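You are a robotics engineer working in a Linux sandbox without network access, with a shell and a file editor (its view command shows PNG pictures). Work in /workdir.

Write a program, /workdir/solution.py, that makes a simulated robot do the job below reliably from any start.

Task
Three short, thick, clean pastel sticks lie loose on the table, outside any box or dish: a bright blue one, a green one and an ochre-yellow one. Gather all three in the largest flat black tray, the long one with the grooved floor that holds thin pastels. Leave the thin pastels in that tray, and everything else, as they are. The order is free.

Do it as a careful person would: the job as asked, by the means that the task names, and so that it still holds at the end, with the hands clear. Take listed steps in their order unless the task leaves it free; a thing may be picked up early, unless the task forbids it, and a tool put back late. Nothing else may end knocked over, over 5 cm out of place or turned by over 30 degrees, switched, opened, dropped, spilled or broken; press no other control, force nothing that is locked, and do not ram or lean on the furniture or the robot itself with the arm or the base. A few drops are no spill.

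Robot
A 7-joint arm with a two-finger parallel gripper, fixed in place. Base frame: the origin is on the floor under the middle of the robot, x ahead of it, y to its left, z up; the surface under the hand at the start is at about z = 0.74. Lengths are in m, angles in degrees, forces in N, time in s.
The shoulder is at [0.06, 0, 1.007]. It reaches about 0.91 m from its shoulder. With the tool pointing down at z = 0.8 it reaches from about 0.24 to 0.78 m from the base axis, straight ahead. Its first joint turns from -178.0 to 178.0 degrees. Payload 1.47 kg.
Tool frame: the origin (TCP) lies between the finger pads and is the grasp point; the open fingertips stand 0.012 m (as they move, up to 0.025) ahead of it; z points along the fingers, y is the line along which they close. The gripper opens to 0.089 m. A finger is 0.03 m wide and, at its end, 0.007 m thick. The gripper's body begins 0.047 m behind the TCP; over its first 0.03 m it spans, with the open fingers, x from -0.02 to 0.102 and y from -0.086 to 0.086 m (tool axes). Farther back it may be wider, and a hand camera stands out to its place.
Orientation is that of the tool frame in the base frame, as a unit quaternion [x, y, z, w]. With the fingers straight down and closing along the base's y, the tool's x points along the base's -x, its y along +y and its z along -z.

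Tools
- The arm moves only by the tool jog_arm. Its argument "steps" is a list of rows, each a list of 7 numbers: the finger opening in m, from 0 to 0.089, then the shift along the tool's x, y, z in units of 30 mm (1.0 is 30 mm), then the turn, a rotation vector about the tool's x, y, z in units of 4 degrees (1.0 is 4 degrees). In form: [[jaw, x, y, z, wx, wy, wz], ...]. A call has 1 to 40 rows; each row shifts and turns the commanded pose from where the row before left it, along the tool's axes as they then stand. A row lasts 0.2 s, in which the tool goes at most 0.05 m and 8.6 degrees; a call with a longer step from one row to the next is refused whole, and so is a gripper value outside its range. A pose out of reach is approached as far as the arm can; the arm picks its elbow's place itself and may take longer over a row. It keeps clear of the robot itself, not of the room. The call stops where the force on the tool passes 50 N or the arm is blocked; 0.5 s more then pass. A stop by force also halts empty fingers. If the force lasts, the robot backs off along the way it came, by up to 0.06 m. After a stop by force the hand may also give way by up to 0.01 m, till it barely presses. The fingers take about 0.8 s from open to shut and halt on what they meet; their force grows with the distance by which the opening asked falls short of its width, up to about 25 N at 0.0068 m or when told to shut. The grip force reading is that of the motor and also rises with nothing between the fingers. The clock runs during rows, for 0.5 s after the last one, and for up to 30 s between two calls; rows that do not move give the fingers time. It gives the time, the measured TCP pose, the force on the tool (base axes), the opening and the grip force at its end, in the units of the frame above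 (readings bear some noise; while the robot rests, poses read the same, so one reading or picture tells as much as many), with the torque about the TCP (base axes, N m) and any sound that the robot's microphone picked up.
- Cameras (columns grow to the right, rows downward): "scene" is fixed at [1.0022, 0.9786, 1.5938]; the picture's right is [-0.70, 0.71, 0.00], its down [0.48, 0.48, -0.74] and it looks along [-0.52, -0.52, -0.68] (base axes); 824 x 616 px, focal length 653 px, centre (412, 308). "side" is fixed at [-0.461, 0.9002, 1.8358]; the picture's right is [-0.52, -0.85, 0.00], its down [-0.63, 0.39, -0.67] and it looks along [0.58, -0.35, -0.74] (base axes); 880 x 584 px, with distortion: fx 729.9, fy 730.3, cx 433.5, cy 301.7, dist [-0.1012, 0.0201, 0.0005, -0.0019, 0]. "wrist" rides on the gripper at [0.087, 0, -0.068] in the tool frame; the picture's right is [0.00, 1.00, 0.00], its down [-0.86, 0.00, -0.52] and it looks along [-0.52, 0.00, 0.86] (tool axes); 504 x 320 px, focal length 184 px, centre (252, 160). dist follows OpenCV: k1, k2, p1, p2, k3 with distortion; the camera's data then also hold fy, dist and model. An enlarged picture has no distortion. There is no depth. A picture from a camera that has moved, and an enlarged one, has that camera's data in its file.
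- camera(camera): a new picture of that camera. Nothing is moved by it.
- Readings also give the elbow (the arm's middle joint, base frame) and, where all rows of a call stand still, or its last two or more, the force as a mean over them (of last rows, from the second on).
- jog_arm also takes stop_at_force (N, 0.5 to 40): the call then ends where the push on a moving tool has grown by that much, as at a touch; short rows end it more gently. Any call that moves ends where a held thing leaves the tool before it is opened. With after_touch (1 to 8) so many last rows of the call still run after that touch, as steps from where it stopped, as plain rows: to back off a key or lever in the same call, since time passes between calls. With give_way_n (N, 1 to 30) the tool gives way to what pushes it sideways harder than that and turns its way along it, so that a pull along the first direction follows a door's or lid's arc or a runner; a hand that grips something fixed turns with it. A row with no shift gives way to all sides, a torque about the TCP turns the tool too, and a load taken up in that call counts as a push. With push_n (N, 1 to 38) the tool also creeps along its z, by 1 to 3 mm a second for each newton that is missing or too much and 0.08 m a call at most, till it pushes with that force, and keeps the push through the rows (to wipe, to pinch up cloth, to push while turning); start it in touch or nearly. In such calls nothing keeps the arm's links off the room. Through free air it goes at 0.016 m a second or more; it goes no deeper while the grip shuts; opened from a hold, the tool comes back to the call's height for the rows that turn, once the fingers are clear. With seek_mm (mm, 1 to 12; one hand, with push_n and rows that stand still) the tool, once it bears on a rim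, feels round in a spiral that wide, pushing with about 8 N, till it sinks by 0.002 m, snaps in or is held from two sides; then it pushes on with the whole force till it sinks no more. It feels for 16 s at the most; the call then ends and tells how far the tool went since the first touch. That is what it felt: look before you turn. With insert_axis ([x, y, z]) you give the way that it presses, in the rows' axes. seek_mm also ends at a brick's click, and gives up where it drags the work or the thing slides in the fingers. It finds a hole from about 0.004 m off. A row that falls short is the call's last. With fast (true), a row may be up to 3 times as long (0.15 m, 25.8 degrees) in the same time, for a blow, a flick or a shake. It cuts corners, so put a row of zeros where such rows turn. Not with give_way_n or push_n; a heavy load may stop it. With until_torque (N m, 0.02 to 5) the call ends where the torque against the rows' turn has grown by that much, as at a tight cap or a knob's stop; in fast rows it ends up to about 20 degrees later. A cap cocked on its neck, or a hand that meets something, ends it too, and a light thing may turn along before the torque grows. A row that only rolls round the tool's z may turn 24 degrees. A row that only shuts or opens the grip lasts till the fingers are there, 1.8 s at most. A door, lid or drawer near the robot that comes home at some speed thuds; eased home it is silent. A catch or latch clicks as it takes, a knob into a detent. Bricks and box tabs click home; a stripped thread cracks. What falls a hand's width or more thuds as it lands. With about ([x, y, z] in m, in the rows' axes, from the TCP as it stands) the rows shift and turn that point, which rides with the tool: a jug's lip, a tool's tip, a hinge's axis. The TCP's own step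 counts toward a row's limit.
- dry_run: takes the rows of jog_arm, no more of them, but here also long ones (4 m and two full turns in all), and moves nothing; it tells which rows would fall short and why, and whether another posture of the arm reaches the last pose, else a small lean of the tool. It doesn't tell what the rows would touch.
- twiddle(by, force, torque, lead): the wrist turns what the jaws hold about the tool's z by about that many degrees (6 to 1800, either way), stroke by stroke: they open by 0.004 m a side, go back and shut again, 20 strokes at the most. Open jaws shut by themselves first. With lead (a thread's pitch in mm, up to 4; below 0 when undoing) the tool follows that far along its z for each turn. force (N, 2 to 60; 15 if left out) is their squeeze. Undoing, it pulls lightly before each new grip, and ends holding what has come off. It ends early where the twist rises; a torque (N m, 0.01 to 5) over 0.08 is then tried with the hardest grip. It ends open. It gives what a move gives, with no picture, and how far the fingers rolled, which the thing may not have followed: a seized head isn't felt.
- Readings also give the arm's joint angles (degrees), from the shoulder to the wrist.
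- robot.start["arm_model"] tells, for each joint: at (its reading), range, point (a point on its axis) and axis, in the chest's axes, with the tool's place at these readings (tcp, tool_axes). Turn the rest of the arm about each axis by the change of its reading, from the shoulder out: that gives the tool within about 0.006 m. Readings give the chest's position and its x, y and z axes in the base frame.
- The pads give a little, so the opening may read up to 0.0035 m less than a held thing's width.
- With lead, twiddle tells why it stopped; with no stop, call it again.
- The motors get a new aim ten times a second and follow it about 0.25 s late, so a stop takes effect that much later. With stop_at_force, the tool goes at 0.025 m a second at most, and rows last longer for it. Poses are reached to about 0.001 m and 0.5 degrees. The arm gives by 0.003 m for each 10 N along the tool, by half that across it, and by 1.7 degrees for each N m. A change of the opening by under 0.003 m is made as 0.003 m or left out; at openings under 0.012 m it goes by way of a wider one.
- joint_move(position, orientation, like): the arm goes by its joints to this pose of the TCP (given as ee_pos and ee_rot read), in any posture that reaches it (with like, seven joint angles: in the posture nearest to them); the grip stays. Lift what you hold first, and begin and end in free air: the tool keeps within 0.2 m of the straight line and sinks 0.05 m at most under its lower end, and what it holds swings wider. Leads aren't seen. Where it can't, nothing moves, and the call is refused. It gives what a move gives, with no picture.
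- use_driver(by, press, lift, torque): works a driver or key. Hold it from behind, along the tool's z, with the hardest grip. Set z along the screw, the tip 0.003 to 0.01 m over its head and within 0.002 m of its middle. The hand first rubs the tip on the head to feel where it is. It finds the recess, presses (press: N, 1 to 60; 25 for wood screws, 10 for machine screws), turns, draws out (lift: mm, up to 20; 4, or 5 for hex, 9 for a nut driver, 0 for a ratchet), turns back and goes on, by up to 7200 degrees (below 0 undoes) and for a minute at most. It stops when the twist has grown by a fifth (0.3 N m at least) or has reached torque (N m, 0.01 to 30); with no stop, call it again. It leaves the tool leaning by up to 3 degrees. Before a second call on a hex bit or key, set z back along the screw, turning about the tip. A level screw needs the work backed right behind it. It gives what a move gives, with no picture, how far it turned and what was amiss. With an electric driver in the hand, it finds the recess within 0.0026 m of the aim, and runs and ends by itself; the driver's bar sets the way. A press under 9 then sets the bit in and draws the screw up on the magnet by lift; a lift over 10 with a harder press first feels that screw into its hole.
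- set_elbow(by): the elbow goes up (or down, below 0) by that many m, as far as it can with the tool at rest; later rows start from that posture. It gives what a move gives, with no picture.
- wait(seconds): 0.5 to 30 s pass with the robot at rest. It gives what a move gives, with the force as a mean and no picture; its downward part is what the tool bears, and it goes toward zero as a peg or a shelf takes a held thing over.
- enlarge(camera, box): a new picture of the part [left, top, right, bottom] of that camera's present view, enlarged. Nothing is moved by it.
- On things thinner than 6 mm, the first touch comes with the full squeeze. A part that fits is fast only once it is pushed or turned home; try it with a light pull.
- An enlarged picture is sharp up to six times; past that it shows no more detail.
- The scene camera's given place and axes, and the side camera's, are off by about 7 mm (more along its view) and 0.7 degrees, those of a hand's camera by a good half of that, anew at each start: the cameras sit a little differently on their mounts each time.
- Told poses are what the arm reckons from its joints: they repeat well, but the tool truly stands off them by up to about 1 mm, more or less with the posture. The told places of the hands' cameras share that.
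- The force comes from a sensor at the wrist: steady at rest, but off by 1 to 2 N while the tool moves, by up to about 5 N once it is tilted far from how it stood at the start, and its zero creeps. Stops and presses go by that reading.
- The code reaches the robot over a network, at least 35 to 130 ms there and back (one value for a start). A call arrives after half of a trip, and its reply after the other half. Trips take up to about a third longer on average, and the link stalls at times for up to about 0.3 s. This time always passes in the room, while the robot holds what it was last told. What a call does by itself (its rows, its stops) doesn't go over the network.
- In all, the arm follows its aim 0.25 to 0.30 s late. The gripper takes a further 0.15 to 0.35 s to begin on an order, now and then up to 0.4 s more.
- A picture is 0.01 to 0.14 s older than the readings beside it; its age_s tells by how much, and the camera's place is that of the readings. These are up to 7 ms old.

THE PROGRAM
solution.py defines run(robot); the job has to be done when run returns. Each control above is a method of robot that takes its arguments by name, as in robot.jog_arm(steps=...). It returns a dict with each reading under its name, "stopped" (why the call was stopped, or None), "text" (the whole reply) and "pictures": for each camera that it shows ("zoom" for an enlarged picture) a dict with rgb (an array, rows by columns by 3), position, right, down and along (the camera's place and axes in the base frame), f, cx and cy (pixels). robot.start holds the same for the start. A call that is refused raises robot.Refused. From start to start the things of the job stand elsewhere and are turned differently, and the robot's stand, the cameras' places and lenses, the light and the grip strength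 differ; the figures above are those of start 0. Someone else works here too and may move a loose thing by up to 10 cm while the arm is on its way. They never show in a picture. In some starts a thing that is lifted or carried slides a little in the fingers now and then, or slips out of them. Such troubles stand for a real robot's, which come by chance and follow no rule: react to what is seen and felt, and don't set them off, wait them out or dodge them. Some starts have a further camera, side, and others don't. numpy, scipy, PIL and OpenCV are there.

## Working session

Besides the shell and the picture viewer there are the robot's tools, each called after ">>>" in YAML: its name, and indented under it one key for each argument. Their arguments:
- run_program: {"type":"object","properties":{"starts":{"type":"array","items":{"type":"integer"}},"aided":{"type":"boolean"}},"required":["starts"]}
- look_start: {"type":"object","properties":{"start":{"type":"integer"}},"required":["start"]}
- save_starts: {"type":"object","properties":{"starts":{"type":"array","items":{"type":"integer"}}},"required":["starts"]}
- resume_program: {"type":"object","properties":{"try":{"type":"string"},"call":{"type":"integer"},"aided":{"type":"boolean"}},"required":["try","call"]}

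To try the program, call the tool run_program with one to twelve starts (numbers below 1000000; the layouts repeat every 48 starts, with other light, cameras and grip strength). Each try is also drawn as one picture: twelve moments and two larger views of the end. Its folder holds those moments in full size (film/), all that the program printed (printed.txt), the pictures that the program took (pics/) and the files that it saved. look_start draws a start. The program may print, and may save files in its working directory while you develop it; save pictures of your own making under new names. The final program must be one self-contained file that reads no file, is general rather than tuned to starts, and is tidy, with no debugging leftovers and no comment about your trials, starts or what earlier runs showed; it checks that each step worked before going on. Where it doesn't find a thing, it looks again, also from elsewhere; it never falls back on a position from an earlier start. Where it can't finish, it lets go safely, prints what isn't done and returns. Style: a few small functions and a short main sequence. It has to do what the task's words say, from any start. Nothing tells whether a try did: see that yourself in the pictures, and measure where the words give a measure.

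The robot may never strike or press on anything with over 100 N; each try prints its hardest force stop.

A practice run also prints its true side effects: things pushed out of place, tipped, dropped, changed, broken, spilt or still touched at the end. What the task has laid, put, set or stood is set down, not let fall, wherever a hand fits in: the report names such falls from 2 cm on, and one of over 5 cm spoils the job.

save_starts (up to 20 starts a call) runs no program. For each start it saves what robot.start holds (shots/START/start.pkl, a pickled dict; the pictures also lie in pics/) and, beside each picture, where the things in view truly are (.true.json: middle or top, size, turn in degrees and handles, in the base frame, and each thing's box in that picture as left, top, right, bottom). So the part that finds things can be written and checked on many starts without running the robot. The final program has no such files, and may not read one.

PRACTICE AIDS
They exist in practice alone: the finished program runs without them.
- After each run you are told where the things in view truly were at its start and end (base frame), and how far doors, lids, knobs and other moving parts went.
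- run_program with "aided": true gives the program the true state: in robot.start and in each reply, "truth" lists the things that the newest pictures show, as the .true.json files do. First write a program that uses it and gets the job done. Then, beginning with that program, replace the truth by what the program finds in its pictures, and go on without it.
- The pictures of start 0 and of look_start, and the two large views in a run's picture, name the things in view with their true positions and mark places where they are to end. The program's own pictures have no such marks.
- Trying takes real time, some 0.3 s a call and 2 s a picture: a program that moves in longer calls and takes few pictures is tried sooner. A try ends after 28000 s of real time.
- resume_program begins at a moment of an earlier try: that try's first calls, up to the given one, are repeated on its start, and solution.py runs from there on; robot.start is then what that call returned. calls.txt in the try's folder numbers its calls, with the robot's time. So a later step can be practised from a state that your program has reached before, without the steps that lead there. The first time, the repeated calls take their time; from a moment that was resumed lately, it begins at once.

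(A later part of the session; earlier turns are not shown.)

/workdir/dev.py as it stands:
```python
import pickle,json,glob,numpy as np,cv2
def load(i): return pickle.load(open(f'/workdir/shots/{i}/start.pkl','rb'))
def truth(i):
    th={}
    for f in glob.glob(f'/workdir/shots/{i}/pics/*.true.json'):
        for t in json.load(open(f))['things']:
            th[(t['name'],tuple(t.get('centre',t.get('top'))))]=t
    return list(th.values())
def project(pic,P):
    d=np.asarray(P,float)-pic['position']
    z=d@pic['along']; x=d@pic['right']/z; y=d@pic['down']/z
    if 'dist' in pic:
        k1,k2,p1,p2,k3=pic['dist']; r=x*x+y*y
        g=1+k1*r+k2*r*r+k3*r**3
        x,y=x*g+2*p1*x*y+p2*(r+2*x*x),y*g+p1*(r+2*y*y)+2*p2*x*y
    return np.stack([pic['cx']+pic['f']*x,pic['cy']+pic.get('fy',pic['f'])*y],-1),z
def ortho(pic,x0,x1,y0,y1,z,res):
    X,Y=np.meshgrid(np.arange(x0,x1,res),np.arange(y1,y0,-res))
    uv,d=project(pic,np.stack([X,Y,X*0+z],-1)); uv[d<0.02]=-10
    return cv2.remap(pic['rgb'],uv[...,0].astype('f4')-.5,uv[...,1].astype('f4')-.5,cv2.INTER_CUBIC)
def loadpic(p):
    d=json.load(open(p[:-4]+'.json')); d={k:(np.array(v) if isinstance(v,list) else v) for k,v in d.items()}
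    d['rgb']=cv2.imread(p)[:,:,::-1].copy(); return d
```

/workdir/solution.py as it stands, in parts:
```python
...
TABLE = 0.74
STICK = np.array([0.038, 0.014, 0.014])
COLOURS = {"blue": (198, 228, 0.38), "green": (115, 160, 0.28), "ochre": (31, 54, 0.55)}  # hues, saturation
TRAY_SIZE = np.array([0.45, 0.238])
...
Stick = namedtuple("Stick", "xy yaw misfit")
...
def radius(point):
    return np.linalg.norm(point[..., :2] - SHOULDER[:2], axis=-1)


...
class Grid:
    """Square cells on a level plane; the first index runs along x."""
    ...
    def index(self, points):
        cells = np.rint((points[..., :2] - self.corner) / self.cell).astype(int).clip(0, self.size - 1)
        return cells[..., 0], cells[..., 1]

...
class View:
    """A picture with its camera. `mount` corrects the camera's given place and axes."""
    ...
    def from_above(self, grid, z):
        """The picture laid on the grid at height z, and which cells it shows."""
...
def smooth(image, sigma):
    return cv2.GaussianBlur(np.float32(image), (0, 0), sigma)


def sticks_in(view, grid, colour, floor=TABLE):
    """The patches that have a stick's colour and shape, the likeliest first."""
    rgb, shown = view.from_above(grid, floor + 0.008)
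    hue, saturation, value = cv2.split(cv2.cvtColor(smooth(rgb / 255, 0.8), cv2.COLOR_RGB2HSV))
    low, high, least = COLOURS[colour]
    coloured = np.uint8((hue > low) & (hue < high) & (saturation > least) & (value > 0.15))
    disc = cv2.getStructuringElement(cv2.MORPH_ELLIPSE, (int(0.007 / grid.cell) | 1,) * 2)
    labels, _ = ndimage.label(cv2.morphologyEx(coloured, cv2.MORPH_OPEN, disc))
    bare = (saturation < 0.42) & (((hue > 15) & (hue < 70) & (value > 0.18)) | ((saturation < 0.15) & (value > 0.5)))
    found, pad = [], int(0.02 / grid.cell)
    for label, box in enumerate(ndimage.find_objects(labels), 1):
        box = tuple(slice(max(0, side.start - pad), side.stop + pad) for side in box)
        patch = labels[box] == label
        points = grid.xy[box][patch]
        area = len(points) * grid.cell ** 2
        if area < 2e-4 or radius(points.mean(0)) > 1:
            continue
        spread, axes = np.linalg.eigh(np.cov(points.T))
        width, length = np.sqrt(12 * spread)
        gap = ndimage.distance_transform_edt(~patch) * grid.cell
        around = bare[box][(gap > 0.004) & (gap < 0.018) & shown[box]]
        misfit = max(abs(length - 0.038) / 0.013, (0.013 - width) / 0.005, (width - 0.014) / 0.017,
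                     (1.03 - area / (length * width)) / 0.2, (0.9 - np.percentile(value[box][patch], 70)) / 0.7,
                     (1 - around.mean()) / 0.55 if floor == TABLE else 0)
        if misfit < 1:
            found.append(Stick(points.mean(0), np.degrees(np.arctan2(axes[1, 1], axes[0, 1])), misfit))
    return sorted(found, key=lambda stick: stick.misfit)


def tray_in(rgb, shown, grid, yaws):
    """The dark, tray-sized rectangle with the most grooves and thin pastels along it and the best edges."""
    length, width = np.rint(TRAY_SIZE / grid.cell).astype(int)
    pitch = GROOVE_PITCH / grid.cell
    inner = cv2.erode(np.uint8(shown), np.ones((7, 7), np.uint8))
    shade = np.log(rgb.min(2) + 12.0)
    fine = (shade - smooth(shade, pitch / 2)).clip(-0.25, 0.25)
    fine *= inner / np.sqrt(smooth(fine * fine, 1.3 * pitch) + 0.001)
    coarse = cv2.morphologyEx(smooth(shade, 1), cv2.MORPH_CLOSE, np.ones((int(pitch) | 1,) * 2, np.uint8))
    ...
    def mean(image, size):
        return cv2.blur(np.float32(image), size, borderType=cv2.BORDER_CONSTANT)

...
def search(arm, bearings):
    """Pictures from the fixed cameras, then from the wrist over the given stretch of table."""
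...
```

```bash
cd /workdir && cat > rd.py <<'E'
"""offline access to the pictures of runs"""
import glob,re,json,numpy as np,cv2,dev
import solution as S
CANON={'eraser':(0.35,0.685),'tray':(0.746,0.381),'mug':(0.432,0.695),'bowl':(0.375,0.555),'sharp':(0.335,0.315)}
def mount(run):
    m=re.search(r'mount \[(.*?)\] \[(.*?)\]',open(run+'/printed.txt').read())
    return np.r_[np.array(m[1].split(),float)/1000,np.radians(np.array(m[2].split(),float))]
def frame(run):
    n=int(run.split('start')[1])%48
    t=[t for t in dev.truth(n) if t['name']=='slotted pastel tray'][0]
    c=np.array(t.get('top',t.get('centre')))[:2]
    s=[t for t in dev.truth(n) if t['name']=='electric pencil sharpener'][0]
    d=c-np.array(s['centre'][:2]); a=np.arctan2(d[1],d[0])-np.arctan2(0.066,0.411); a=np.radians(round(np.degrees(a)/45)*45)
    R=np.array([[np.cos(a),-np.sin(a)],[np.sin(a),np.cos(a)]])
    return lambda p: c+R@(np.array(p)-CANON['tray']), np.degrees(a)
def wrists(run):
    m=mount(run)
    return [(f,S.View(dev.loadpic(f),m,0.089)) for f in sorted(glob.glob(run+'/pics/*_wrist.png'))]
E
cat > t14.py <<'E'
import rd,glob,numpy as np,cv2, solution as S
np.set_printoptions(precision=2,suppress=True,linewidth=200)
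def hsv(c): return cv2.cvtColor(np.float32(c).reshape(1,1,3)/255,cv2.COLOR_RGB2HSV).ravel()
tiles=[]
for run in sorted(glob.glob('runs/00[56]*')):
    F,a=rd.frame(run); e=F(rd.CANON['eraser']); res=[]; best=None
    for f,v in rd.wrists(run):
        g=S.Grid(e,0.05,0.001); rgb,sh=v.from_above(g,0.75)
        d=np.linalg.norm(v.position[:2]-e)
        if sh.mean()<0.9 or d>0.25: continue
        H=cv2.cvtColor(S.smooth(rgb/255,0.8),cv2.COLOR_RGB2HSV)
        m=(H[...,0]>5)&(H[...,0]<65)&(H[...,1]>0.6)&(np.linalg.norm(g.xy-e,axis=-1)<0.035)
        b=sh&(H[...,1]<0.45)&(H[...,1]>0.08)
        if m.sum()>100:
            w,l=np.sqrt(12*np.linalg.eigvalsh(np.cov(g.xy[m].T)))*1000
            res.append((*hsv(np.median(rgb[m],0))[:2],hsv(np.median(rgb[b],0))[0],w,l))
            if best is None or d<best[0]: best=(d,rgb)
    if res: print(run,len(res),np.min(res,0),np.max(res,0)); tiles.append(best[1][...,::-1])
cv2.imwrite('view/a.png',cv2.resize(np.hstack(tiles),None,fx=2,fy=2))
E
python3 t14.py
```

```text
runs/005_start0 8 [24.04  0.64 30.97 18.04 26.7 ] [28.6   0.8  32.9  24.74 34.68]
runs/005_start27 7 [26.74  0.69 35.56 21.57 31.96] [28.21  0.82 37.78 25.68 35.83]
runs/006_start1 8 [24.06  0.78 25.26 23.15 34.2 ] [27.84  0.84 26.54 24.53 35.18]
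runs/006_start2 1 [27.72  0.79 34.74 25.69 35.08] [27.72  0.79 34.74 25.69 35.08]
runs/006_start3 4 [26.63  0.77 32.14 23.71 34.72] [27.59  0.81 33.33 25.77 35.  ]
runs/006_start6 1 [27.36  0.8  34.84 22.83 34.88] [27.36  0.8  34.84 22.83 34.88]Traceback (most recent call last):
  File "/workdir/t14.py", line 6, in <module>
    F,a=rd.frame(run); e=F(rd.CANON['eraser']); res=[]; best=None
        ~~~~~~~~^^^^^
  File "/workdir/rd.py", line 12, in frame
    s=[t for t in dev.truth(n) if t['name']=='electric pencil sharpener'][0]
      ~~~~~~~~~~~~~~~~~~~~~~~~~~~~~~~~~~~~~~~~~~~~~~~~~~~~~~~~~~~~~~~~~~~^^^
IndexError: list index out of range
```

View /workdir/view/a.png

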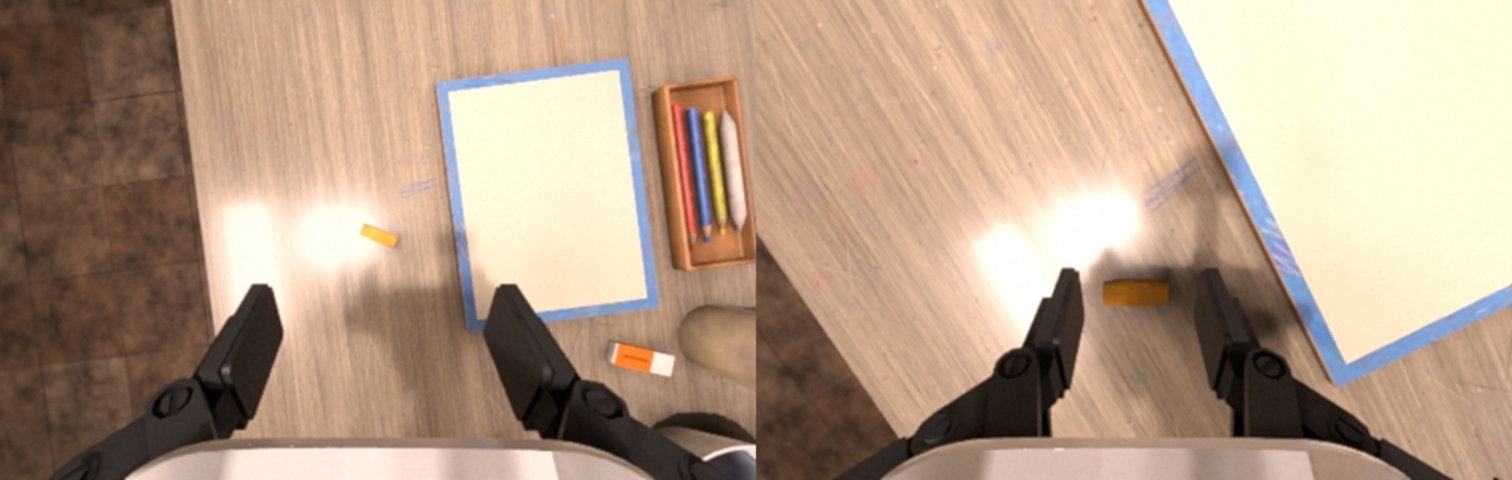

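```bash
cd /workdir && cp solution.py v2.py && python3 - <<'E'
s=open('solution.py').read()
head,rest=s.split('def sticks_in(')
_,rest=rest.split('def tray_in(')
sticks='''def sticks_in(view, grid, colour, floor=TABLE, loose=True):
    """The patches with a stick's colour and shape, the likeliest first; loose ones have bare table round them."""
    rgb, shown = view.from_above(grid, floor + 0.008)
    hue, saturation, value = cv2.split(cv2.cvtColor(smooth(rgb / 255, 0.8), cv2.COLOR_RGB2HSV))
    low, high, least = COLOURS[colour]
    coloured = np.uint8((hue > low) & (hue < high) & (saturation > least) & (value > 0.12))
    disc = cv2.getStructuringElement(cv2.MORPH_ELLIPSE, (int(0.008 / grid.cell) | 1,) * 2)
    labels, _ = ndimage.label(cv2.morphologyEx(coloured, cv2.MORPH_OPEN, disc))
    bare = (saturation < 0.47) & (((hue > 12) & (hue < 70) & (value > 0.18)) | ((saturation < 0.15) & (value > 0.5)))
    found, pad = [], int(0.02 / grid.cell)
    for label, box in enumerate(ndimage.find_objects(labels), 1):
        box = tuple(slice(max(0, side.start - pad), side.stop + pad) for side in box)
        patch = labels[box] == label
        points = grid.xy[box][patch]
        middle, area = points.mean(0), len(points) * grid.cell ** 2
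        if area < 2e-4 or radius(middle) > 1:
            continue
        spread, axes = np.linalg.eigh(np.cov(points.T))
        size, sight = np.sqrt(12 * spread), view.position - [*middle, floor]
        flanks = STICK[2] * np.abs(sight[:2] @ axes) / sight[2]
        slack = np.array([0.0035, 0.008]) + np.linalg.norm(sight) / view.matrix[0, 0]
        gap = ndimage.distance_transform_edt(~patch) * grid.cell
        around = bare[box][(gap > 0.004) & (gap < 0.018) & shown[box]]
        misfit = max(*((STICK[1::-1] - size) / slack), *((size - STICK[1::-1] - flanks) / slack),
                     (1.03 - area / size.prod()) / 0.2, abs(2 * np.median(hue[box][patch]) - low - high) / (high - low),
                     loose * (0.9 - np.percentile(value[box][patch], 70)) / 0.7, loose * (1 - around.mean()) / 0.55)
        if misfit < 1:
            found.append(Stick(middle, np.degrees(np.arctan2(axes[1, 1], axes[0, 1])), misfit))
    return sorted(found, key=lambda stick: stick.misfit)


'''
s=head+sticks+'def tray_in('+rest
s=s.replace('"ochre": (31, 54, 0.55)','"ochre": (26, 54, 0.57)')
open('solution.py','w').write(s)
E
cat t7.py; cat > t15.py <<'E'
import dev,numpy as np,cv2,sys
import solution as S
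np.set_printoptions(precision=3,suppress=True,linewidth=200)
room=S.Grid(S.SHOULDER,1.0,0.002); miss=0;n=0;fp=0; ms=[]
for i in range(36):
    st=dev.load(i); T=np.array([t['centre'][:2] for t in dev.truth(i) if t['name']=='soft half stick'])
    for cam in ('scene','side'):
        v=S.View(st['pictures'][cam]); line=''
        for c in S.COLOURS:
            F=S.sticks_in(v,room,c); ok=[np.linalg.norm(T-f.xy,axis=1).min()<0.045 for f in F]; n+=1
            if not any(ok): miss+=1; line+=f' {c} MISS'
            else: ms.append(F[ok.index(True)].misfit)
            for k,(f,o) in enumerate(zip(F,ok)):
                if not o: fp+=1; line+=f' {c} fp#{k} {f.xy} {f.misfit:.2f}'
        if line: print(i,cam,line)
print(n,miss,fp,np.percentile(ms,[50,90,100]))
E
python3 t15.py
```

```text
import solution as S, pickle, time, numpy as np, cv2
from solution import *
D=pickle.load(open('runs/004_start35/data.pkl','rb'))
name,t,pics=D[0]
t0=time.time(); m=camera_mount([View(p,opening=OPEN) for p in pics]); print(m,time.time()-t0)
V=[View(p,m,OPEN) for p in pics[:5]]
t0=time.time(); tray,grid,H=map_tray(Tray(np.array([0.76,0.37]),0,0),V); print(time.time()-t0)
name,t,pics=D[2]; V2=[View(p,m,OPEN) for p in pics[:5]]
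c=np.array(t['centre'][:2]); st=[s for col in COLOURS for s in sticks_in(V2[-1],Grid(c,0.03,0.0005),col)]; print(st,t)
g2=Grid(c,0.34,0.002); H2=heights_in(V2,g2)
t0=time.time(); grip=choose_grip(st[0],g2,H2); print(time.time()-t0)
for k in range(3):
    t0=time.time(); rel,laid=choose_release(tray,grid,H,grip.pose,st[0],0.014); print(time.time()-t0)
    H[grid.within(laid.xy,laid.yaw,STICK[:2]+.002)]=0.026
def show(rgb,H):
    col=cv2.applyColorMap((np.sqrt(np.clip(H,0,0.135)/0.135)*255).astype('u1'),cv2.COLORMAP_TURBO)
    return cv2.resize(np.where(H[...,None]>0,0.6*col+0.4*rgb[...,::-1],rgb[...,::-1]).astype('u1'),None,fx=2,fy=2,interpolation=cv2.INTER_NEAREST)
cv2.imwrite('view/a.png',np.hstack([show(V[-1].from_above(grid,TRAY_TOP)[0],H),show(V2[-1].from_above(g2,TABLE)[0],H2)]))
0 side  ochre fp#1 [0.852 0.192] 0.88 ochre fp#2 [0.874 0.183] 0.95 ochre fp#3 [ 0.039 -0.489] 0.99
1 scene  ochre fp#1 [ 0.675 -0.333] 0.90
2 side  ochre fp#1 [0.207 0.197] 0.88 ochre fp#2 [0.205 0.073] 0.90 ochre fp#3 [0.344 0.688] 0.97
3 side  ochre fp#1 [-0.874 -0.18 ] 0.75 ochre fp#2 [-0.652 -0.136] 0.96
4 side  ochre fp#1 [0.39  0.686] 0.89
6 side  ochre fp#1 [ 0.69  -0.339] 0.89
7 scene  ochre fp#1 [0.342 0.684] 0.82
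8 scene  ochre fp#1 [0.338 0.705] 0.84
9 side  ochre fp#1 [0.343 0.69 ] 0.84
10 scene  ochre fp#1 [0.339 0.692] 0.85
11 side  ochre fp#1 [0.175 0.106] 0.99
12 scene  ochre fp#1 [0.346 0.747] 0.96
12 side  ochre MISS
17 side  ochre MISS
18 side  ochre fp#1 [0.349 0.676] 0.87
19 side  ochre fp#1 [0.334 0.684] 0.91
20 scene  ochre fp#1 [ 0.693 -0.351] 0.92
22 scene  ochre fp#1 [0.345 0.69 ] 0.80
24 side  ochre MISS
25 side  ochre fp#1 [0.392 0.678] 0.88 ochre fp#2 [0.252 0.161] 0.89
26 scene  ochre fp#1 [ 0.687 -0.33 ] 0.90
27 side  ochre fp#1 [0.765 0.275] 0.90
28 scene  ochre fp#1 [0.331 0.666] 0.92
29 scene  ochre fp#1 [0.4   0.706] 0.89
30 scene  ochre fp#1 [0.353 0.681] 0.82
31 side  ochre fp#1 [ 0.238 -0.159] 0.90 ochre fp#2 [ 0.69  -0.345] 0.98
32 scene  ochre fp#1 [0.403 0.682] 0.93
32 side  ochre fp#1 [0.38  0.688] 0.92
33 scene  ochre fp#1 [0.364 0.679] 0.89
34 side  ochre fp#1 [-0.234 -0.158] 0.81 ochre fp#2 [ 0.158 -0.156] 0.87 ochre fp#3 [ 0.059 -0.185] 0.91
35 side  ochre fp#1 [0.348 0.694] 0.96
216 3 37 [0.287 0.483 0.901]
```

```bash
cd /workdir && python3 - <<'E'
s=open('solution.py').read()
s=s.replace('''        misfit = max(*((STICK[1::-1] - size) / slack), *((size - STICK[1::-1] - flanks) / slack),
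                     (1.03 - area / size.prod()) / 0.2, abs(2 * np.median(hue[box][patch]) - low - high) / (high - low),
                     loose * (0.9 - np.percentile(value[box][patch], 70)) / 0.7, loose * (1 - around.mean()) / 0.55)
''','''        misfit = max(*((STICK[1::-1] - size) / slack), *((size - STICK[1::-1] - flanks) / slack),
                     (1.03 - area / size.prod()) / 0.2)
        if loose:
            misfit = max(misfit, (1 - around.mean()) / 0.55, (0.9 - np.percentile(value[box][patch], 70)) / 0.7,
                         abs(2 * np.median(hue[box][patch]) - low - high) / (high - low - 6))
''')
s=s.replace('(198, 228, 0.38)','(195, 232, 0.38)').replace('(115, 160, 0.28)','(110, 164, 0.28)')
open('solution.py','w').write(s)
E
python3 t15.py; python3 - <<'E'
import sys; sys.path.insert(0,'/workdir')
import dev,numpy as np,cv2, solution as S
out=[]
for i in (12,17,24):
    st=dev.load(i); v=S.View(st['pictures']['side']); row=[]
    for t in dev.truth(i):
        if t['name']=='soft half stick':
            row.append(v.from_above(S.Grid(np.array(t['centre']),0.06,0.0005),0.748)[0][...,::-1])
    out.append(np.hstack(row[:3]))
cv2.imwrite('/workdir/view/a.png',np.vstack(out))
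E
```

```text
0 side  ochre fp#1 [ 0.039 -0.489] 0.99
2 side  ochre fp#1 [0.207 0.197] 0.88 ochre fp#2 [0.205 0.073] 0.90
3 side  ochre fp#1 [-0.874 -0.18 ] 0.75 ochre fp#2 [-0.652 -0.136] 0.96
11 side  ochre fp#1 [0.175 0.106] 0.99
12 side  ochre MISS
17 side  ochre MISS
24 side  ochre MISS
25 side  ochre fp#1 [0.252 0.161] 0.89
31 side  ochre fp#1 [ 0.238 -0.159] 0.90
34 side  ochre fp#1 [-0.234 -0.158] 0.81 ochre fp#2 [ 0.158 -0.156] 0.87 ochre fp#3 [ 0.059 -0.185] 0.91
216 3 11 [0.295 0.477 0.651]
```

View /workdir/view/a.png

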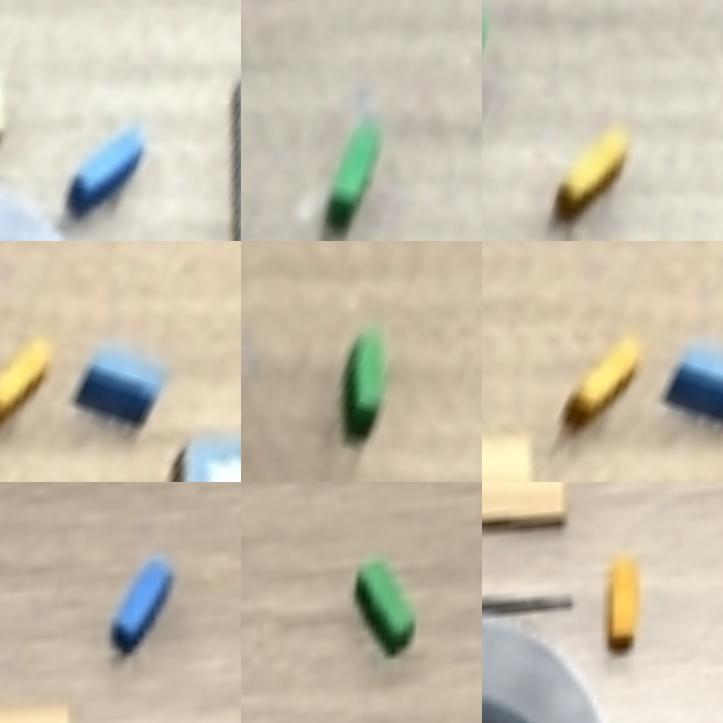

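```bash
cd /workdir && sed -i 's/(26, 54, 0.57)/(26, 56, 0.5)/; s/int(0.008 \/ grid.cell) | 1/int(0.007 \/ grid.cell) | 1/' solution.py && python3 t15.py | tail -14
python3 - <<'E'
s=open('/workdir/rd.py').read()
s=s.replace('''    s=[t for t in dev.truth(n) if t['name']=='electric pencil sharpener'][0]
    d=c-np.array(s['centre'][:2]); a=np.arctan2(d[1],d[0])-np.arctan2(0.066,0.411); a=np.radians(round(np.degrees(a)/45)*45)
''','''    a=np.radians(round((np.degrees(np.arctan2(c[1],c[0]))-27)/45)*45)
''')
open('/workdir/rd.py','w').write(s)
E
cat > t16.py <<'E'
import rd,dev,glob,numpy as np,cv2,sys, solution as S
np.set_printoptions(precision=3,suppress=True,linewidth=200)
ms=[];sizes=[]
for run in sorted(glob.glob('runs/'+sys.argv[1]+'*')):
    n=int(run.split('start')[1])%48
    T=np.array([t['centre'][:2] for t in dev.truth(n) if t['name']=='soft half stick']); F,a=rd.frame(run)
    for f,v in rd.wrists(run)[1:]:
        if v.position[2]<0.99: continue
        g=S.Grid(v.position,0.2,0.001)
        for c in S.COLOURS:
            for s in S.sticks_in(v,g,c):
                if np.linalg.norm(T-s.xy,axis=1).min()>0.012: print(f[5:],c,'fp',s.xy,'%.2f'%s.misfit,'off %.3f'%np.linalg.norm(s.xy-v.position[:2]))
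                elif np.linalg.norm(s.xy-v.position[:2])<0.06: ms.append(s.misfit)
print(len(ms),np.percentile(ms,[50,90,99,100]))
E
python3 t16.py '00[56]'
```

```text
19 side  ochre fp#1 [0.179 0.019] 0.86
21 scene  ochre fp#1 [-0.776 -0.497] 0.95
21 side  ochre fp#1 [0.197 0.534] 0.78
23 scene  ochre fp#1 [ 0.175 -0.002] 0.84
25 scene  ochre fp#1 [0.223 0.549] 0.61 ochre fp#2 [0.477 0.847] 0.79 ochre fp#3 [-0.164 -0.083] 0.99
25 side  ochre fp#1 [0.24  0.531] 0.75 ochre fp#2 [ 0.255 -0.283] 0.78 ochre fp#3 [ 0.249 -0.379] 0.87 ochre fp#4 [ 0.254 -0.719] 0.89 ochre fp#5 [0.238 0.056] 0.91
27 scene  ochre fp#1 [-0.853  0.226] 0.96
27 side  ochre fp#1 [-0.007 -0.324] 0.83 ochre fp#2 [-0.082 -0.397] 0.88 ochre fp#3 [-0.316 -0.638] 0.93
30 side  ochre fp#1 [0.183 0.078] 0.85
31 side  ochre fp#1 [ 0.091 -0.187] 0.85 ochre fp#2 [ 0.235 -0.16 ] 0.88 ochre fp#3 [ 0.84  -0.453] 0.92
32 scene  ochre fp#1 [0.225 0.114] 0.84
32 side  ochre fp#1 [-0.633 -0.521] 0.96
34 side  ochre fp#1 [-0.446 -0.134] 0.79 ochre fp#2 [-0.319 -0.115] 0.80 ochre fp#3 [ 0.052 -0.188] 0.81 ochre fp#4 [ 0.226 -0.136] 0.81 ochre fp#5 [ 0.853 -0.448] 0.97
216 0 66 [0.299 0.453 0.7  ]
005_start27/pics/035_wrist.png ochre fp [0.553 0.28 ] 0.75 off 0.135
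006_start1/pics/037_wrist.png ochre fp [ 0.596 -0.197] 0.99 off 0.137
006_start2/pics/029_wrist.png ochre fp [0.186 0.49 ] 0.94 off 0.133
006_start3/pics/040_wrist.png ochre fp [ 0.539 -0.191] 0.93 off 0.173
006_start5/pics/029_wrist.png ochre fp [0.34  0.691] 0.98 off 0.255
125 [0.372 0.606 0.971 0.992]
```

```bash
cd /workdir && python3 - <<'E'
s=open('solution.py').read()
s=s.replace('''            misfit = max(misfit, (1 - around.mean()) / 0.55, (0.9 - np.percentile(value[box][patch], 70)) / 0.7,
                         abs(2 * np.median(hue[box][patch]) - low - high) / (high - low - 6))
''','''            tint, strength, light = np.median(hsv[box][patch], axis=0)
            misfit = max(misfit, (1 - around.mean()) / 0.55, abs(2 * tint - low - high) / (high - low - 6),
                         (least + 0.3 - strength) / 0.23, (0.9 - light) / 0.72)
''')
s=s.replace('''    hue, saturation, value = cv2.split(cv2.cvtColor(smooth(rgb / 255, 0.8), cv2.COLOR_RGB2HSV))
''','''    hsv = cv2.cvtColor(smooth(rgb / 255, 0.8), cv2.COLOR_RGB2HSV)
    hue, saturation, value = cv2.split(hsv)
''')
open('solution.py','w').write(s)
s=s.replace("        if misfit < 1:\n","        if loose: LOG.append((colour,middle,misfit,size*1000,flanks*1000,area/size.prod(),around.mean(),tint,strength,light))\n        if misfit < 1:\n")+"\nLOG=[]\n"
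open('sol_log.py','w').write(s)
E
python3 t15.py | tail -22; cat > t17.py <<'E'
import rd,dev,glob,numpy as np,cv2,sys, sol_log as S
np.set_printoptions(precision=2,suppress=True,linewidth=200)
R={c:[] for c in S.COLOURS}
for run in sorted(glob.glob('runs/'+sys.argv[1]+'*')):
    n=int(run.split('start')[1])%48
    T=np.array([t['centre'][:2] for t in dev.truth(n) if t['name']=='soft half stick'])
    for f,v in rd.wrists(run)[1:]:
        if v.position[2]<0.99: continue
        g=S.Grid(v.position,0.2,0.001); S.LOG.clear()
        for c in S.COLOURS: S.sticks_in(v,g,c)
        for c,m,mis,size,fl,fill,ar,h,sa,li in S.LOG:
            true=np.linalg.norm(T-m,axis=1).min()<0.012
            if true and np.linalg.norm(m-v.position[:2])<0.045:
                R[c].append([mis,*size,*fl,fill,ar,h,sa,li])
                if mis>0.8: print(f[5:],c,np.array(R[c][-1]))
            if not true and mis<1.15: print('FP',f[5:],c,m,np.array([mis,*size,*fl,fill,ar,h,sa,li]))
for c in R: print(c,len(R[c])); print(np.percentile(R[c],[0,50,100],axis=0))
E
python3 t17.py '00[56]'
```

```text
0 side  ochre fp#1 [ 0.039 -0.493] 0.91
2 side  ochre fp#1 [0.208 0.193] 0.88 ochre fp#2 [ 0.205 -0.045] 0.96
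3 side  ochre fp#1 [-0.653 -0.135] 0.95 ochre fp#2 [-0.263 -0.139] 0.97
6 scene  ochre fp#1 [ 0.088 -0.152] 0.98
7 scene  ochre fp#1 [-0.718 -0.581] 0.98
7 side  ochre fp#1 [0.177 0.106] 0.95
9 side  ochre fp#1 [ 0.165 -0.761] 0.99
11 side  ochre fp#1 [0.178 0.094] 0.93
13 scene  ochre fp#1 [0.175 0.086] 0.95
15 side  ochre fp#1 [ 0.163 -0.004] 0.92
17 scene  ochre fp#1 [-0.605 -0.584] 0.97
17 side  ochre fp#1 [0.712 0.36 ] 0.94
19 side  ochre fp#1 [0.179 0.019] 0.92
23 scene  ochre fp#1 [ 0.175 -0.002] 0.97
30 side  ochre fp#1 [0.183 0.078] 0.95
31 side  ochre fp#1 [ 0.235 -0.16 ] 0.88 ochre fp#2 [ 0.091 -0.187] 0.93
34 side  ochre fp#1 [ 0.052 -0.188] 0.88 ochre fp#2 [ 0.226 -0.136] 0.88 ochre fp#3 [-0.446 -0.134] 0.99
216 0 22 [0.459 0.642 0.889]
FP 005_start0/pics/026_wrist.png ochre [0.34 0.68] [ 1.14  9.07 33.89  0.76  3.19  0.98  0.82 27.27  0.64  0.99]
FP 005_start0/pics/026_wrist.png ochre [0.34 0.7 ] [ 1.14  8.86 31.89  1.28  3.24  1.    0.81 27.31  0.64  0.99]
FP 005_start0/pics/026_wrist.png ochre [0.45 0.86] [ 1.12 14.59 53.12  7.96  8.79  0.81  0.48 46.97  0.57  0.55]
FP 005_start0/pics/038_wrist.png ochre [0.45 0.86] [ 1.04 16.04 56.88  8.14  8.47  0.83  0.55 46.8   0.57  0.54]
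FP 005_start0/pics/067_wrist.png blue [0.18 0.93] [  1.15   7.76  48.46   5.86   8.66   1.02   0.89 215.22   0.46   0.78]
006_start1/pics/062_wrist.png green [  0.8   10.27  32.64   0.92   0.25   1.03   1.   124.75   0.4    0.78]
006_start1/pics/074_wrist.png green [  0.86  10.09  32.54   0.14   0.04   1.03   1.   124.02   0.38   0.73]
006_start1/pics/129_wrist.png ochre [ 0.85 11.   34.11  0.21  0.13  1.01  1.   43.23  0.61  0.99]
006_start1/pics/159_wrist.png ochre [ 0.84 11.78 34.19  0.79  0.39  1.    1.   44.95  0.61  1.  ]
FP 006_start2/pics/029_wrist.png ochre [0.19 0.49] [ 1.12 14.58 34.47  1.88  6.    0.84  0.72 31.37  0.54  0.47]
FP 006_start2/pics/038_wrist.png ochre [0.18 0.49] [ 1.11  8.01 33.38  3.34  7.75  0.9   0.91 31.83  0.55  0.45]
FP 006_start2/pics/106_wrist.png ochre [0.19 0.54] [ 1.13 18.43 33.2   5.64  7.54  0.82  0.84 33.07  0.54  0.53]
FP 006_start3/pics/031_wrist.png blue [ 0.74 -0.35] [  1.13   7.91  30.5    4.     9.09   1.02   0.86 215.72   0.47   0.85]
FP 006_start3/pics/034_wrist.png blue [ 0.86 -0.18] [  1.14   7.78  32.84   5.7    9.09   1.01   0.89 214.43   0.46   0.84]
FP 006_start3/pics/074_wrist.png blue [ 0.87 -0.18] [  1.14   7.7   44.58   8.22   8.3    1.     0.88 214.45   0.46   0.83]
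FP 006_start5/pics/029_wrist.png ochre [0.34 0.69] [ 0.98 22.57 28.09 12.42  0.18  1.    0.92 32.25  0.71  0.99]
FP 006_start8/pics/033_wrist.png ochre [0.34 0.69] [ 1.06 23.87 35.16  6.12  6.03  0.99  1.   28.32  0.73  0.97]
FP 006_start8/pics/035_wrist.png ochre [0.34 0.69] [ 1.08 24.37 35.23  5.75  2.75  0.88  1.   27.99  0.68  0.98]
blue 16
[[  0.25  10.88  33.68   0.02   0.02   1.02   1.   210.69   0.54   0.82]
 [  0.45  12.72  35.36   0.19   0.18   1.03   1.   214.63   0.58   0.9 ]
 [  0.61  13.44  36.09   1.02   0.95   1.04   1.   216.25   0.62   0.98]]
green 16
[[  0.46  10.09  32.54   0.01   0.04   1.02   1.   124.02   0.38   0.56]
 [  0.5   12.09  34.56   0.19   0.17   1.02   1.   137.2    0.47   0.68]
 [  0.86  12.51  35.4    1.37   0.61   1.03   1.   139.18   0.48   0.79]]
ochre 28
[[ 0.4  11.   34.11  0.02  0.02  1.    1.   34.82  0.61  0.79]
 [ 0.46 12.93 35.56  0.18  0.22  1.02  1.   37.55  0.69  0.93]
 [ 0.85 14.53 37.22  0.85  1.03  1.03  1.   44.95  0.71  1.  ]]
```

```bash
cd /workdir && python3 - <<'E'
s=open('solution.py').read()
s=s.replace('(195, 232, 0.38)','(195, 232, 0.42)').replace('(110, 164, 0.28)','(106, 164, 0.24)')
s=s.replace("size, sight = np.sqrt(12 * spread), view.position - [*middle, floor]","size, sight = np.sqrt(12 * spread) + 0.0015, view.position - [*middle, floor]")
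s=s.replace("(1.03 - area / size.prod()) / 0.2)","(1.03 - area / np.sqrt(144 * spread.prod())) / 0.2)")
open('solution.py','w').write(s)
s=s.replace("        if misfit < 1:\n","        if loose: LOG.append((colour,middle,misfit,size*1000,flanks*1000,area/size.prod(),around.mean(),tint,strength,light))\n        if misfit < 1:\n")+"\nLOG=[]\n"
open('sol_log.py','w').write(s)
E
python3 t15.py | grep -v "fp#[1-9]" | tail; python3 t15.py | grep -c -E "blue|green|MISS|fp#0";  python3 t17.py '00[56]'; cat t6.py
```

```text
216 0 23 [0.471 0.643 0.889]
0
FP 005_start0/pics/026_wrist.png ochre [0.34 0.68] [ 1.14 10.57 35.39  0.76  3.19  0.8   0.82 27.27  0.64  0.99]
FP 005_start0/pics/026_wrist.png ochre [0.34 0.7 ] [ 1.14 10.36 33.39  1.28  3.24  0.82  0.81 27.31  0.64  0.99]
FP 005_start0/pics/026_wrist.png ochre [0.45 0.86] [ 1.12 16.09 54.62  7.96  8.79  0.71  0.48 46.97  0.57  0.55]
FP 005_start0/pics/033_wrist.png ochre [0.4  0.79] [ 1.13  8.79 50.45  9.02  8.45  0.79  0.72 27.44  0.55  0.43]
FP 005_start0/pics/035_wrist.png blue [0.37 0.78] [  1.08   8.18  30.59   3.92   8.92   0.8    0.85 214.74   0.47   0.76]
FP 005_start0/pics/062_wrist.png blue [0.23 0.74] [  1.04   8.56  40.63   1.82   6.1    0.77   0.83 214.48   0.48   0.92]
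FP 005_start0/pics/067_wrist.png blue [0.18 0.87] [  1.08   8.69  33.4    6.09   5.74   0.81   0.81 214.38   0.47   0.83]
FP 005_start0/pics/067_wrist.png blue [0.18 0.93] [  1.08   8.15  34.78   5.74   8.66   0.73   0.83 215.     0.47   0.8 ]
FP 005_start0/pics/067_wrist.png blue [0.24 0.74] [  1.05   8.4   52.44   0.44   8.57   0.81   0.9  214.32   0.48   0.82]
FP 005_start0/pics/069_wrist.png blue [0.24 0.74] [  1.08   8.28  55.66   2.5    8.14   0.8    0.87 214.54   0.48   0.83]
FP 005_start0/pics/071_wrist.png blue [0.18 0.87] [  1.12   8.01  36.93   1.96   8.97   0.77   0.9  214.43   0.47   0.84]
FP 005_start0/pics/097_wrist.png blue [0.18 0.77] [  1.01   8.61  31.1    7.6    5.35   0.81   0.79 214.61   0.49   0.79]
FP 005_start0/pics/108_wrist.png blue [0.18 0.77] [  1.02   8.53  29.28   7.37   5.76   0.81   0.79 214.65   0.49   0.84]
FP 005_start27/pics/021_wrist.png green [0.54 0.01] [  1.02  14.29  32.49   8.18   8.08   0.8    0.49 159.65   0.32   0.17]
FP 005_start27/pics/026_wrist.png green [0.54 0.01] [  1.03  11.3   31.62   9.83   6.26   0.7    0.48 157.88   0.3    0.17]
006_start1/pics/129_wrist.png ochre [ 0.85 12.5  35.61  0.21  0.13  0.85  1.   43.23  0.61  0.99]
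FP 006_start1/pics/141_wrist.png ochre [ 0.61 -0.19] [ 1.1   8.48 30.58  9.42  1.94  0.78  1.   27.96  0.55  0.55]
006_start1/pics/159_wrist.png ochre [ 0.84 13.28 35.69  0.79  0.39  0.85  1.   44.95  0.61  1.  ]
FP 006_start2/pics/029_wrist.png ochre [0.19 0.49] [ 1.12 16.08 35.97  1.88  6.    0.73  0.72 31.37  0.54  0.47]
FP 006_start2/pics/038_wrist.png ochre [0.18 0.49] [ 1.09  9.51 34.88  3.34  7.75  0.73  0.91 31.83  0.55  0.45]
FP 006_start2/pics/097_wrist.png blue [0.18 0.77] [  1.13   8.1   31.55   5.56   0.82   0.8    0.8  214.28   0.48   0.8 ]
FP 006_start2/pics/106_wrist.png ochre [0.19 0.54] [ 1.13 19.93 34.7   5.64  7.54  0.73  0.84 33.07  0.54  0.53]
FP 006_start3/pics/029_wrist.png blue [ 0.74 -0.23] [  1.11   8.29  37.79   2.24   4.42   0.78   0.81 214.82   0.48   0.87]
FP 006_start3/pics/031_wrist.png blue [ 0.74 -0.23] [  1.14   8.12  40.91   3.9    3.49   0.79   0.82 214.85   0.48   0.92]
FP 006_start3/pics/034_wrist.png blue [ 0.74 -0.23] [  1.07   8.28  39.92   2.84   8.14   0.79   0.81 214.55   0.48   0.82]
FP 006_start3/pics/040_wrist.png blue [ 0.74 -0.23] [  1.06   8.54  34.37   2.07   5.36   0.8    0.81 214.66   0.48   0.84]
FP 006_start3/pics/066_wrist.png blue [ 0.87 -0.18] [  1.06   8.34  35.34   8.63   3.99   0.8    0.83 214.45   0.48   0.89]
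FP 006_start3/pics/068_wrist.png blue [ 0.77 -0.18] [  0.95   8.97  29.61   7.61   0.39   0.81   0.78 215.13   0.51   0.72]
FP 006_start3/pics/074_wrist.png blue [ 0.87 -0.18] [  1.09   8.19  38.47   8.26   8.19   0.74   0.84 214.3    0.47   0.83]
FP 006_start5/pics/029_wrist.png green [0.34 0.34] [  1.06  17.69  40.18   7.35  10.38   0.84   0.97 158.49   0.3    0.3 ]
FP 006_start5/pics/029_wrist.png ochre [0.34 0.69] [ 0.83 24.07 29.59 12.42  0.18  0.89  0.92 32.25  0.71  0.99]
FP 006_start6/pics/027_wrist.png blue [ 0.74 -0.23] [  1.07   8.26  42.5    3.42   8.42   0.81   0.99 213.51   0.49   0.73]
FP 006_start6/pics/027_wrist.png blue [ 0.99 -0.21] [  1.02   8.61  30.23   8.47   7.62   0.81   0.79 215.51   0.48   0.8 ]
FP 006_start6/pics/073_wrist.png blue [ 0.74 -0.23] [  1.15   8.05  31.93   2.43   4.22   0.79   0.79 213.83   0.48   0.66]
FP 006_start8/pics/008_wrist.png green [0.38 0.34] [  1.01  18.71  28.63   9.68   0.72   0.84   0.48 157.63   0.31   0.17]
FP 006_start8/pics/033_wrist.png ochre [0.34 0.69] [ 1.06 25.37 36.66  6.12  6.03  0.89  1.   28.32  0.73  0.97]
FP 006_start8/pics/070_wrist.png blue [0.23 0.74] [  1.05   8.45  41.27   0.8    6.85   0.8    0.84 213.77   0.48   0.85]
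FP 006_start8/pics/104_wrist.png blue [0.18 0.77] [  1.02   8.34  36.87   8.92   6.65   0.81   0.77 214.33   0.49   0.87]
FP 006_start8/pics/106_wrist.png blue [0.23 0.74] [  1.04   8.5   40.1    4.91   7.69   0.81   0.81 213.81   0.48   0.9 ]
FP 006_start8/pics/108_wrist.png blue [0.18 0.87] [  1.07   8.24  39.52   7.4    6.99   0.81   0.84 213.7    0.47   0.87]
blue 16
[[  0.4   11.61  34.11   0.02   0.01   0.86   1.   210.58   0.55   0.82]
 [  0.6   13.59  36.12   0.19   0.18   0.87   1.   214.53   0.58   0.9 ]
 [  0.75  14.18  37.     1.02   0.95   0.88   1.   216.11   0.63   0.98]]
green 16
[[  0.32  12.24  34.93   0.01   0.03   0.86   1.   123.52   0.37   0.56]
 [  0.42  14.21  36.86   0.18   0.18   0.88   1.   137.02   0.46   0.68]
 [  0.72  14.87  37.48   1.37   0.63   0.89   1.   139.1    0.47   0.79]]
ochre 28
[[ 0.4  12.5  35.61  0.02  0.02  0.85  1.   34.82  0.61  0.79]
 [ 0.46 14.43 37.06  0.18  0.22  0.88  1.   37.55  0.69  0.93]
 [ 0.85 16.03 38.72  0.85  1.03  0.89  1.   44.95  0.71  1.  ]]
from solution import *
from dev import load,truth
from multiprocessing import Pool
cv2.setNumThreads(1)
room=Grid(SHOULDER,1.05,0.0025)
def job(a):
    i,cam=a
    s=load(i); T=[t for t in truth(i) if 'slotted' in t['name']][0]
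    rgb,seen=View(s['pictures'][cam]).from_above(room,0.752)
    b=tray_in(rgb,seen,room,range(0,180,3))
    seen=seen&~room.within(np.array(T['top'][:2]),T['yaw']+90,TRAY_SIZE+0.03)
    f=tray_in(rgb*seen[...,None],seen,room,range(0,180,3))
    return i,cam,round(float(b[2]),3),round(float(np.linalg.norm(b[0]-T['top'][:2])*1000)),round((b[1]-T['yaw'])%180-90),round(f.score,3)
with Pool(2) as p: R=p.map(job,[(i,c) for i in range(36) for c in('scene','side')])
R.sort(key=lambda r:r[2])
print(R[:8]); print('bad',[r for r in R if r[3]>35 or abs(r[4])>3]); print('false',sorted(r[5] for r in R)[-8:])
```

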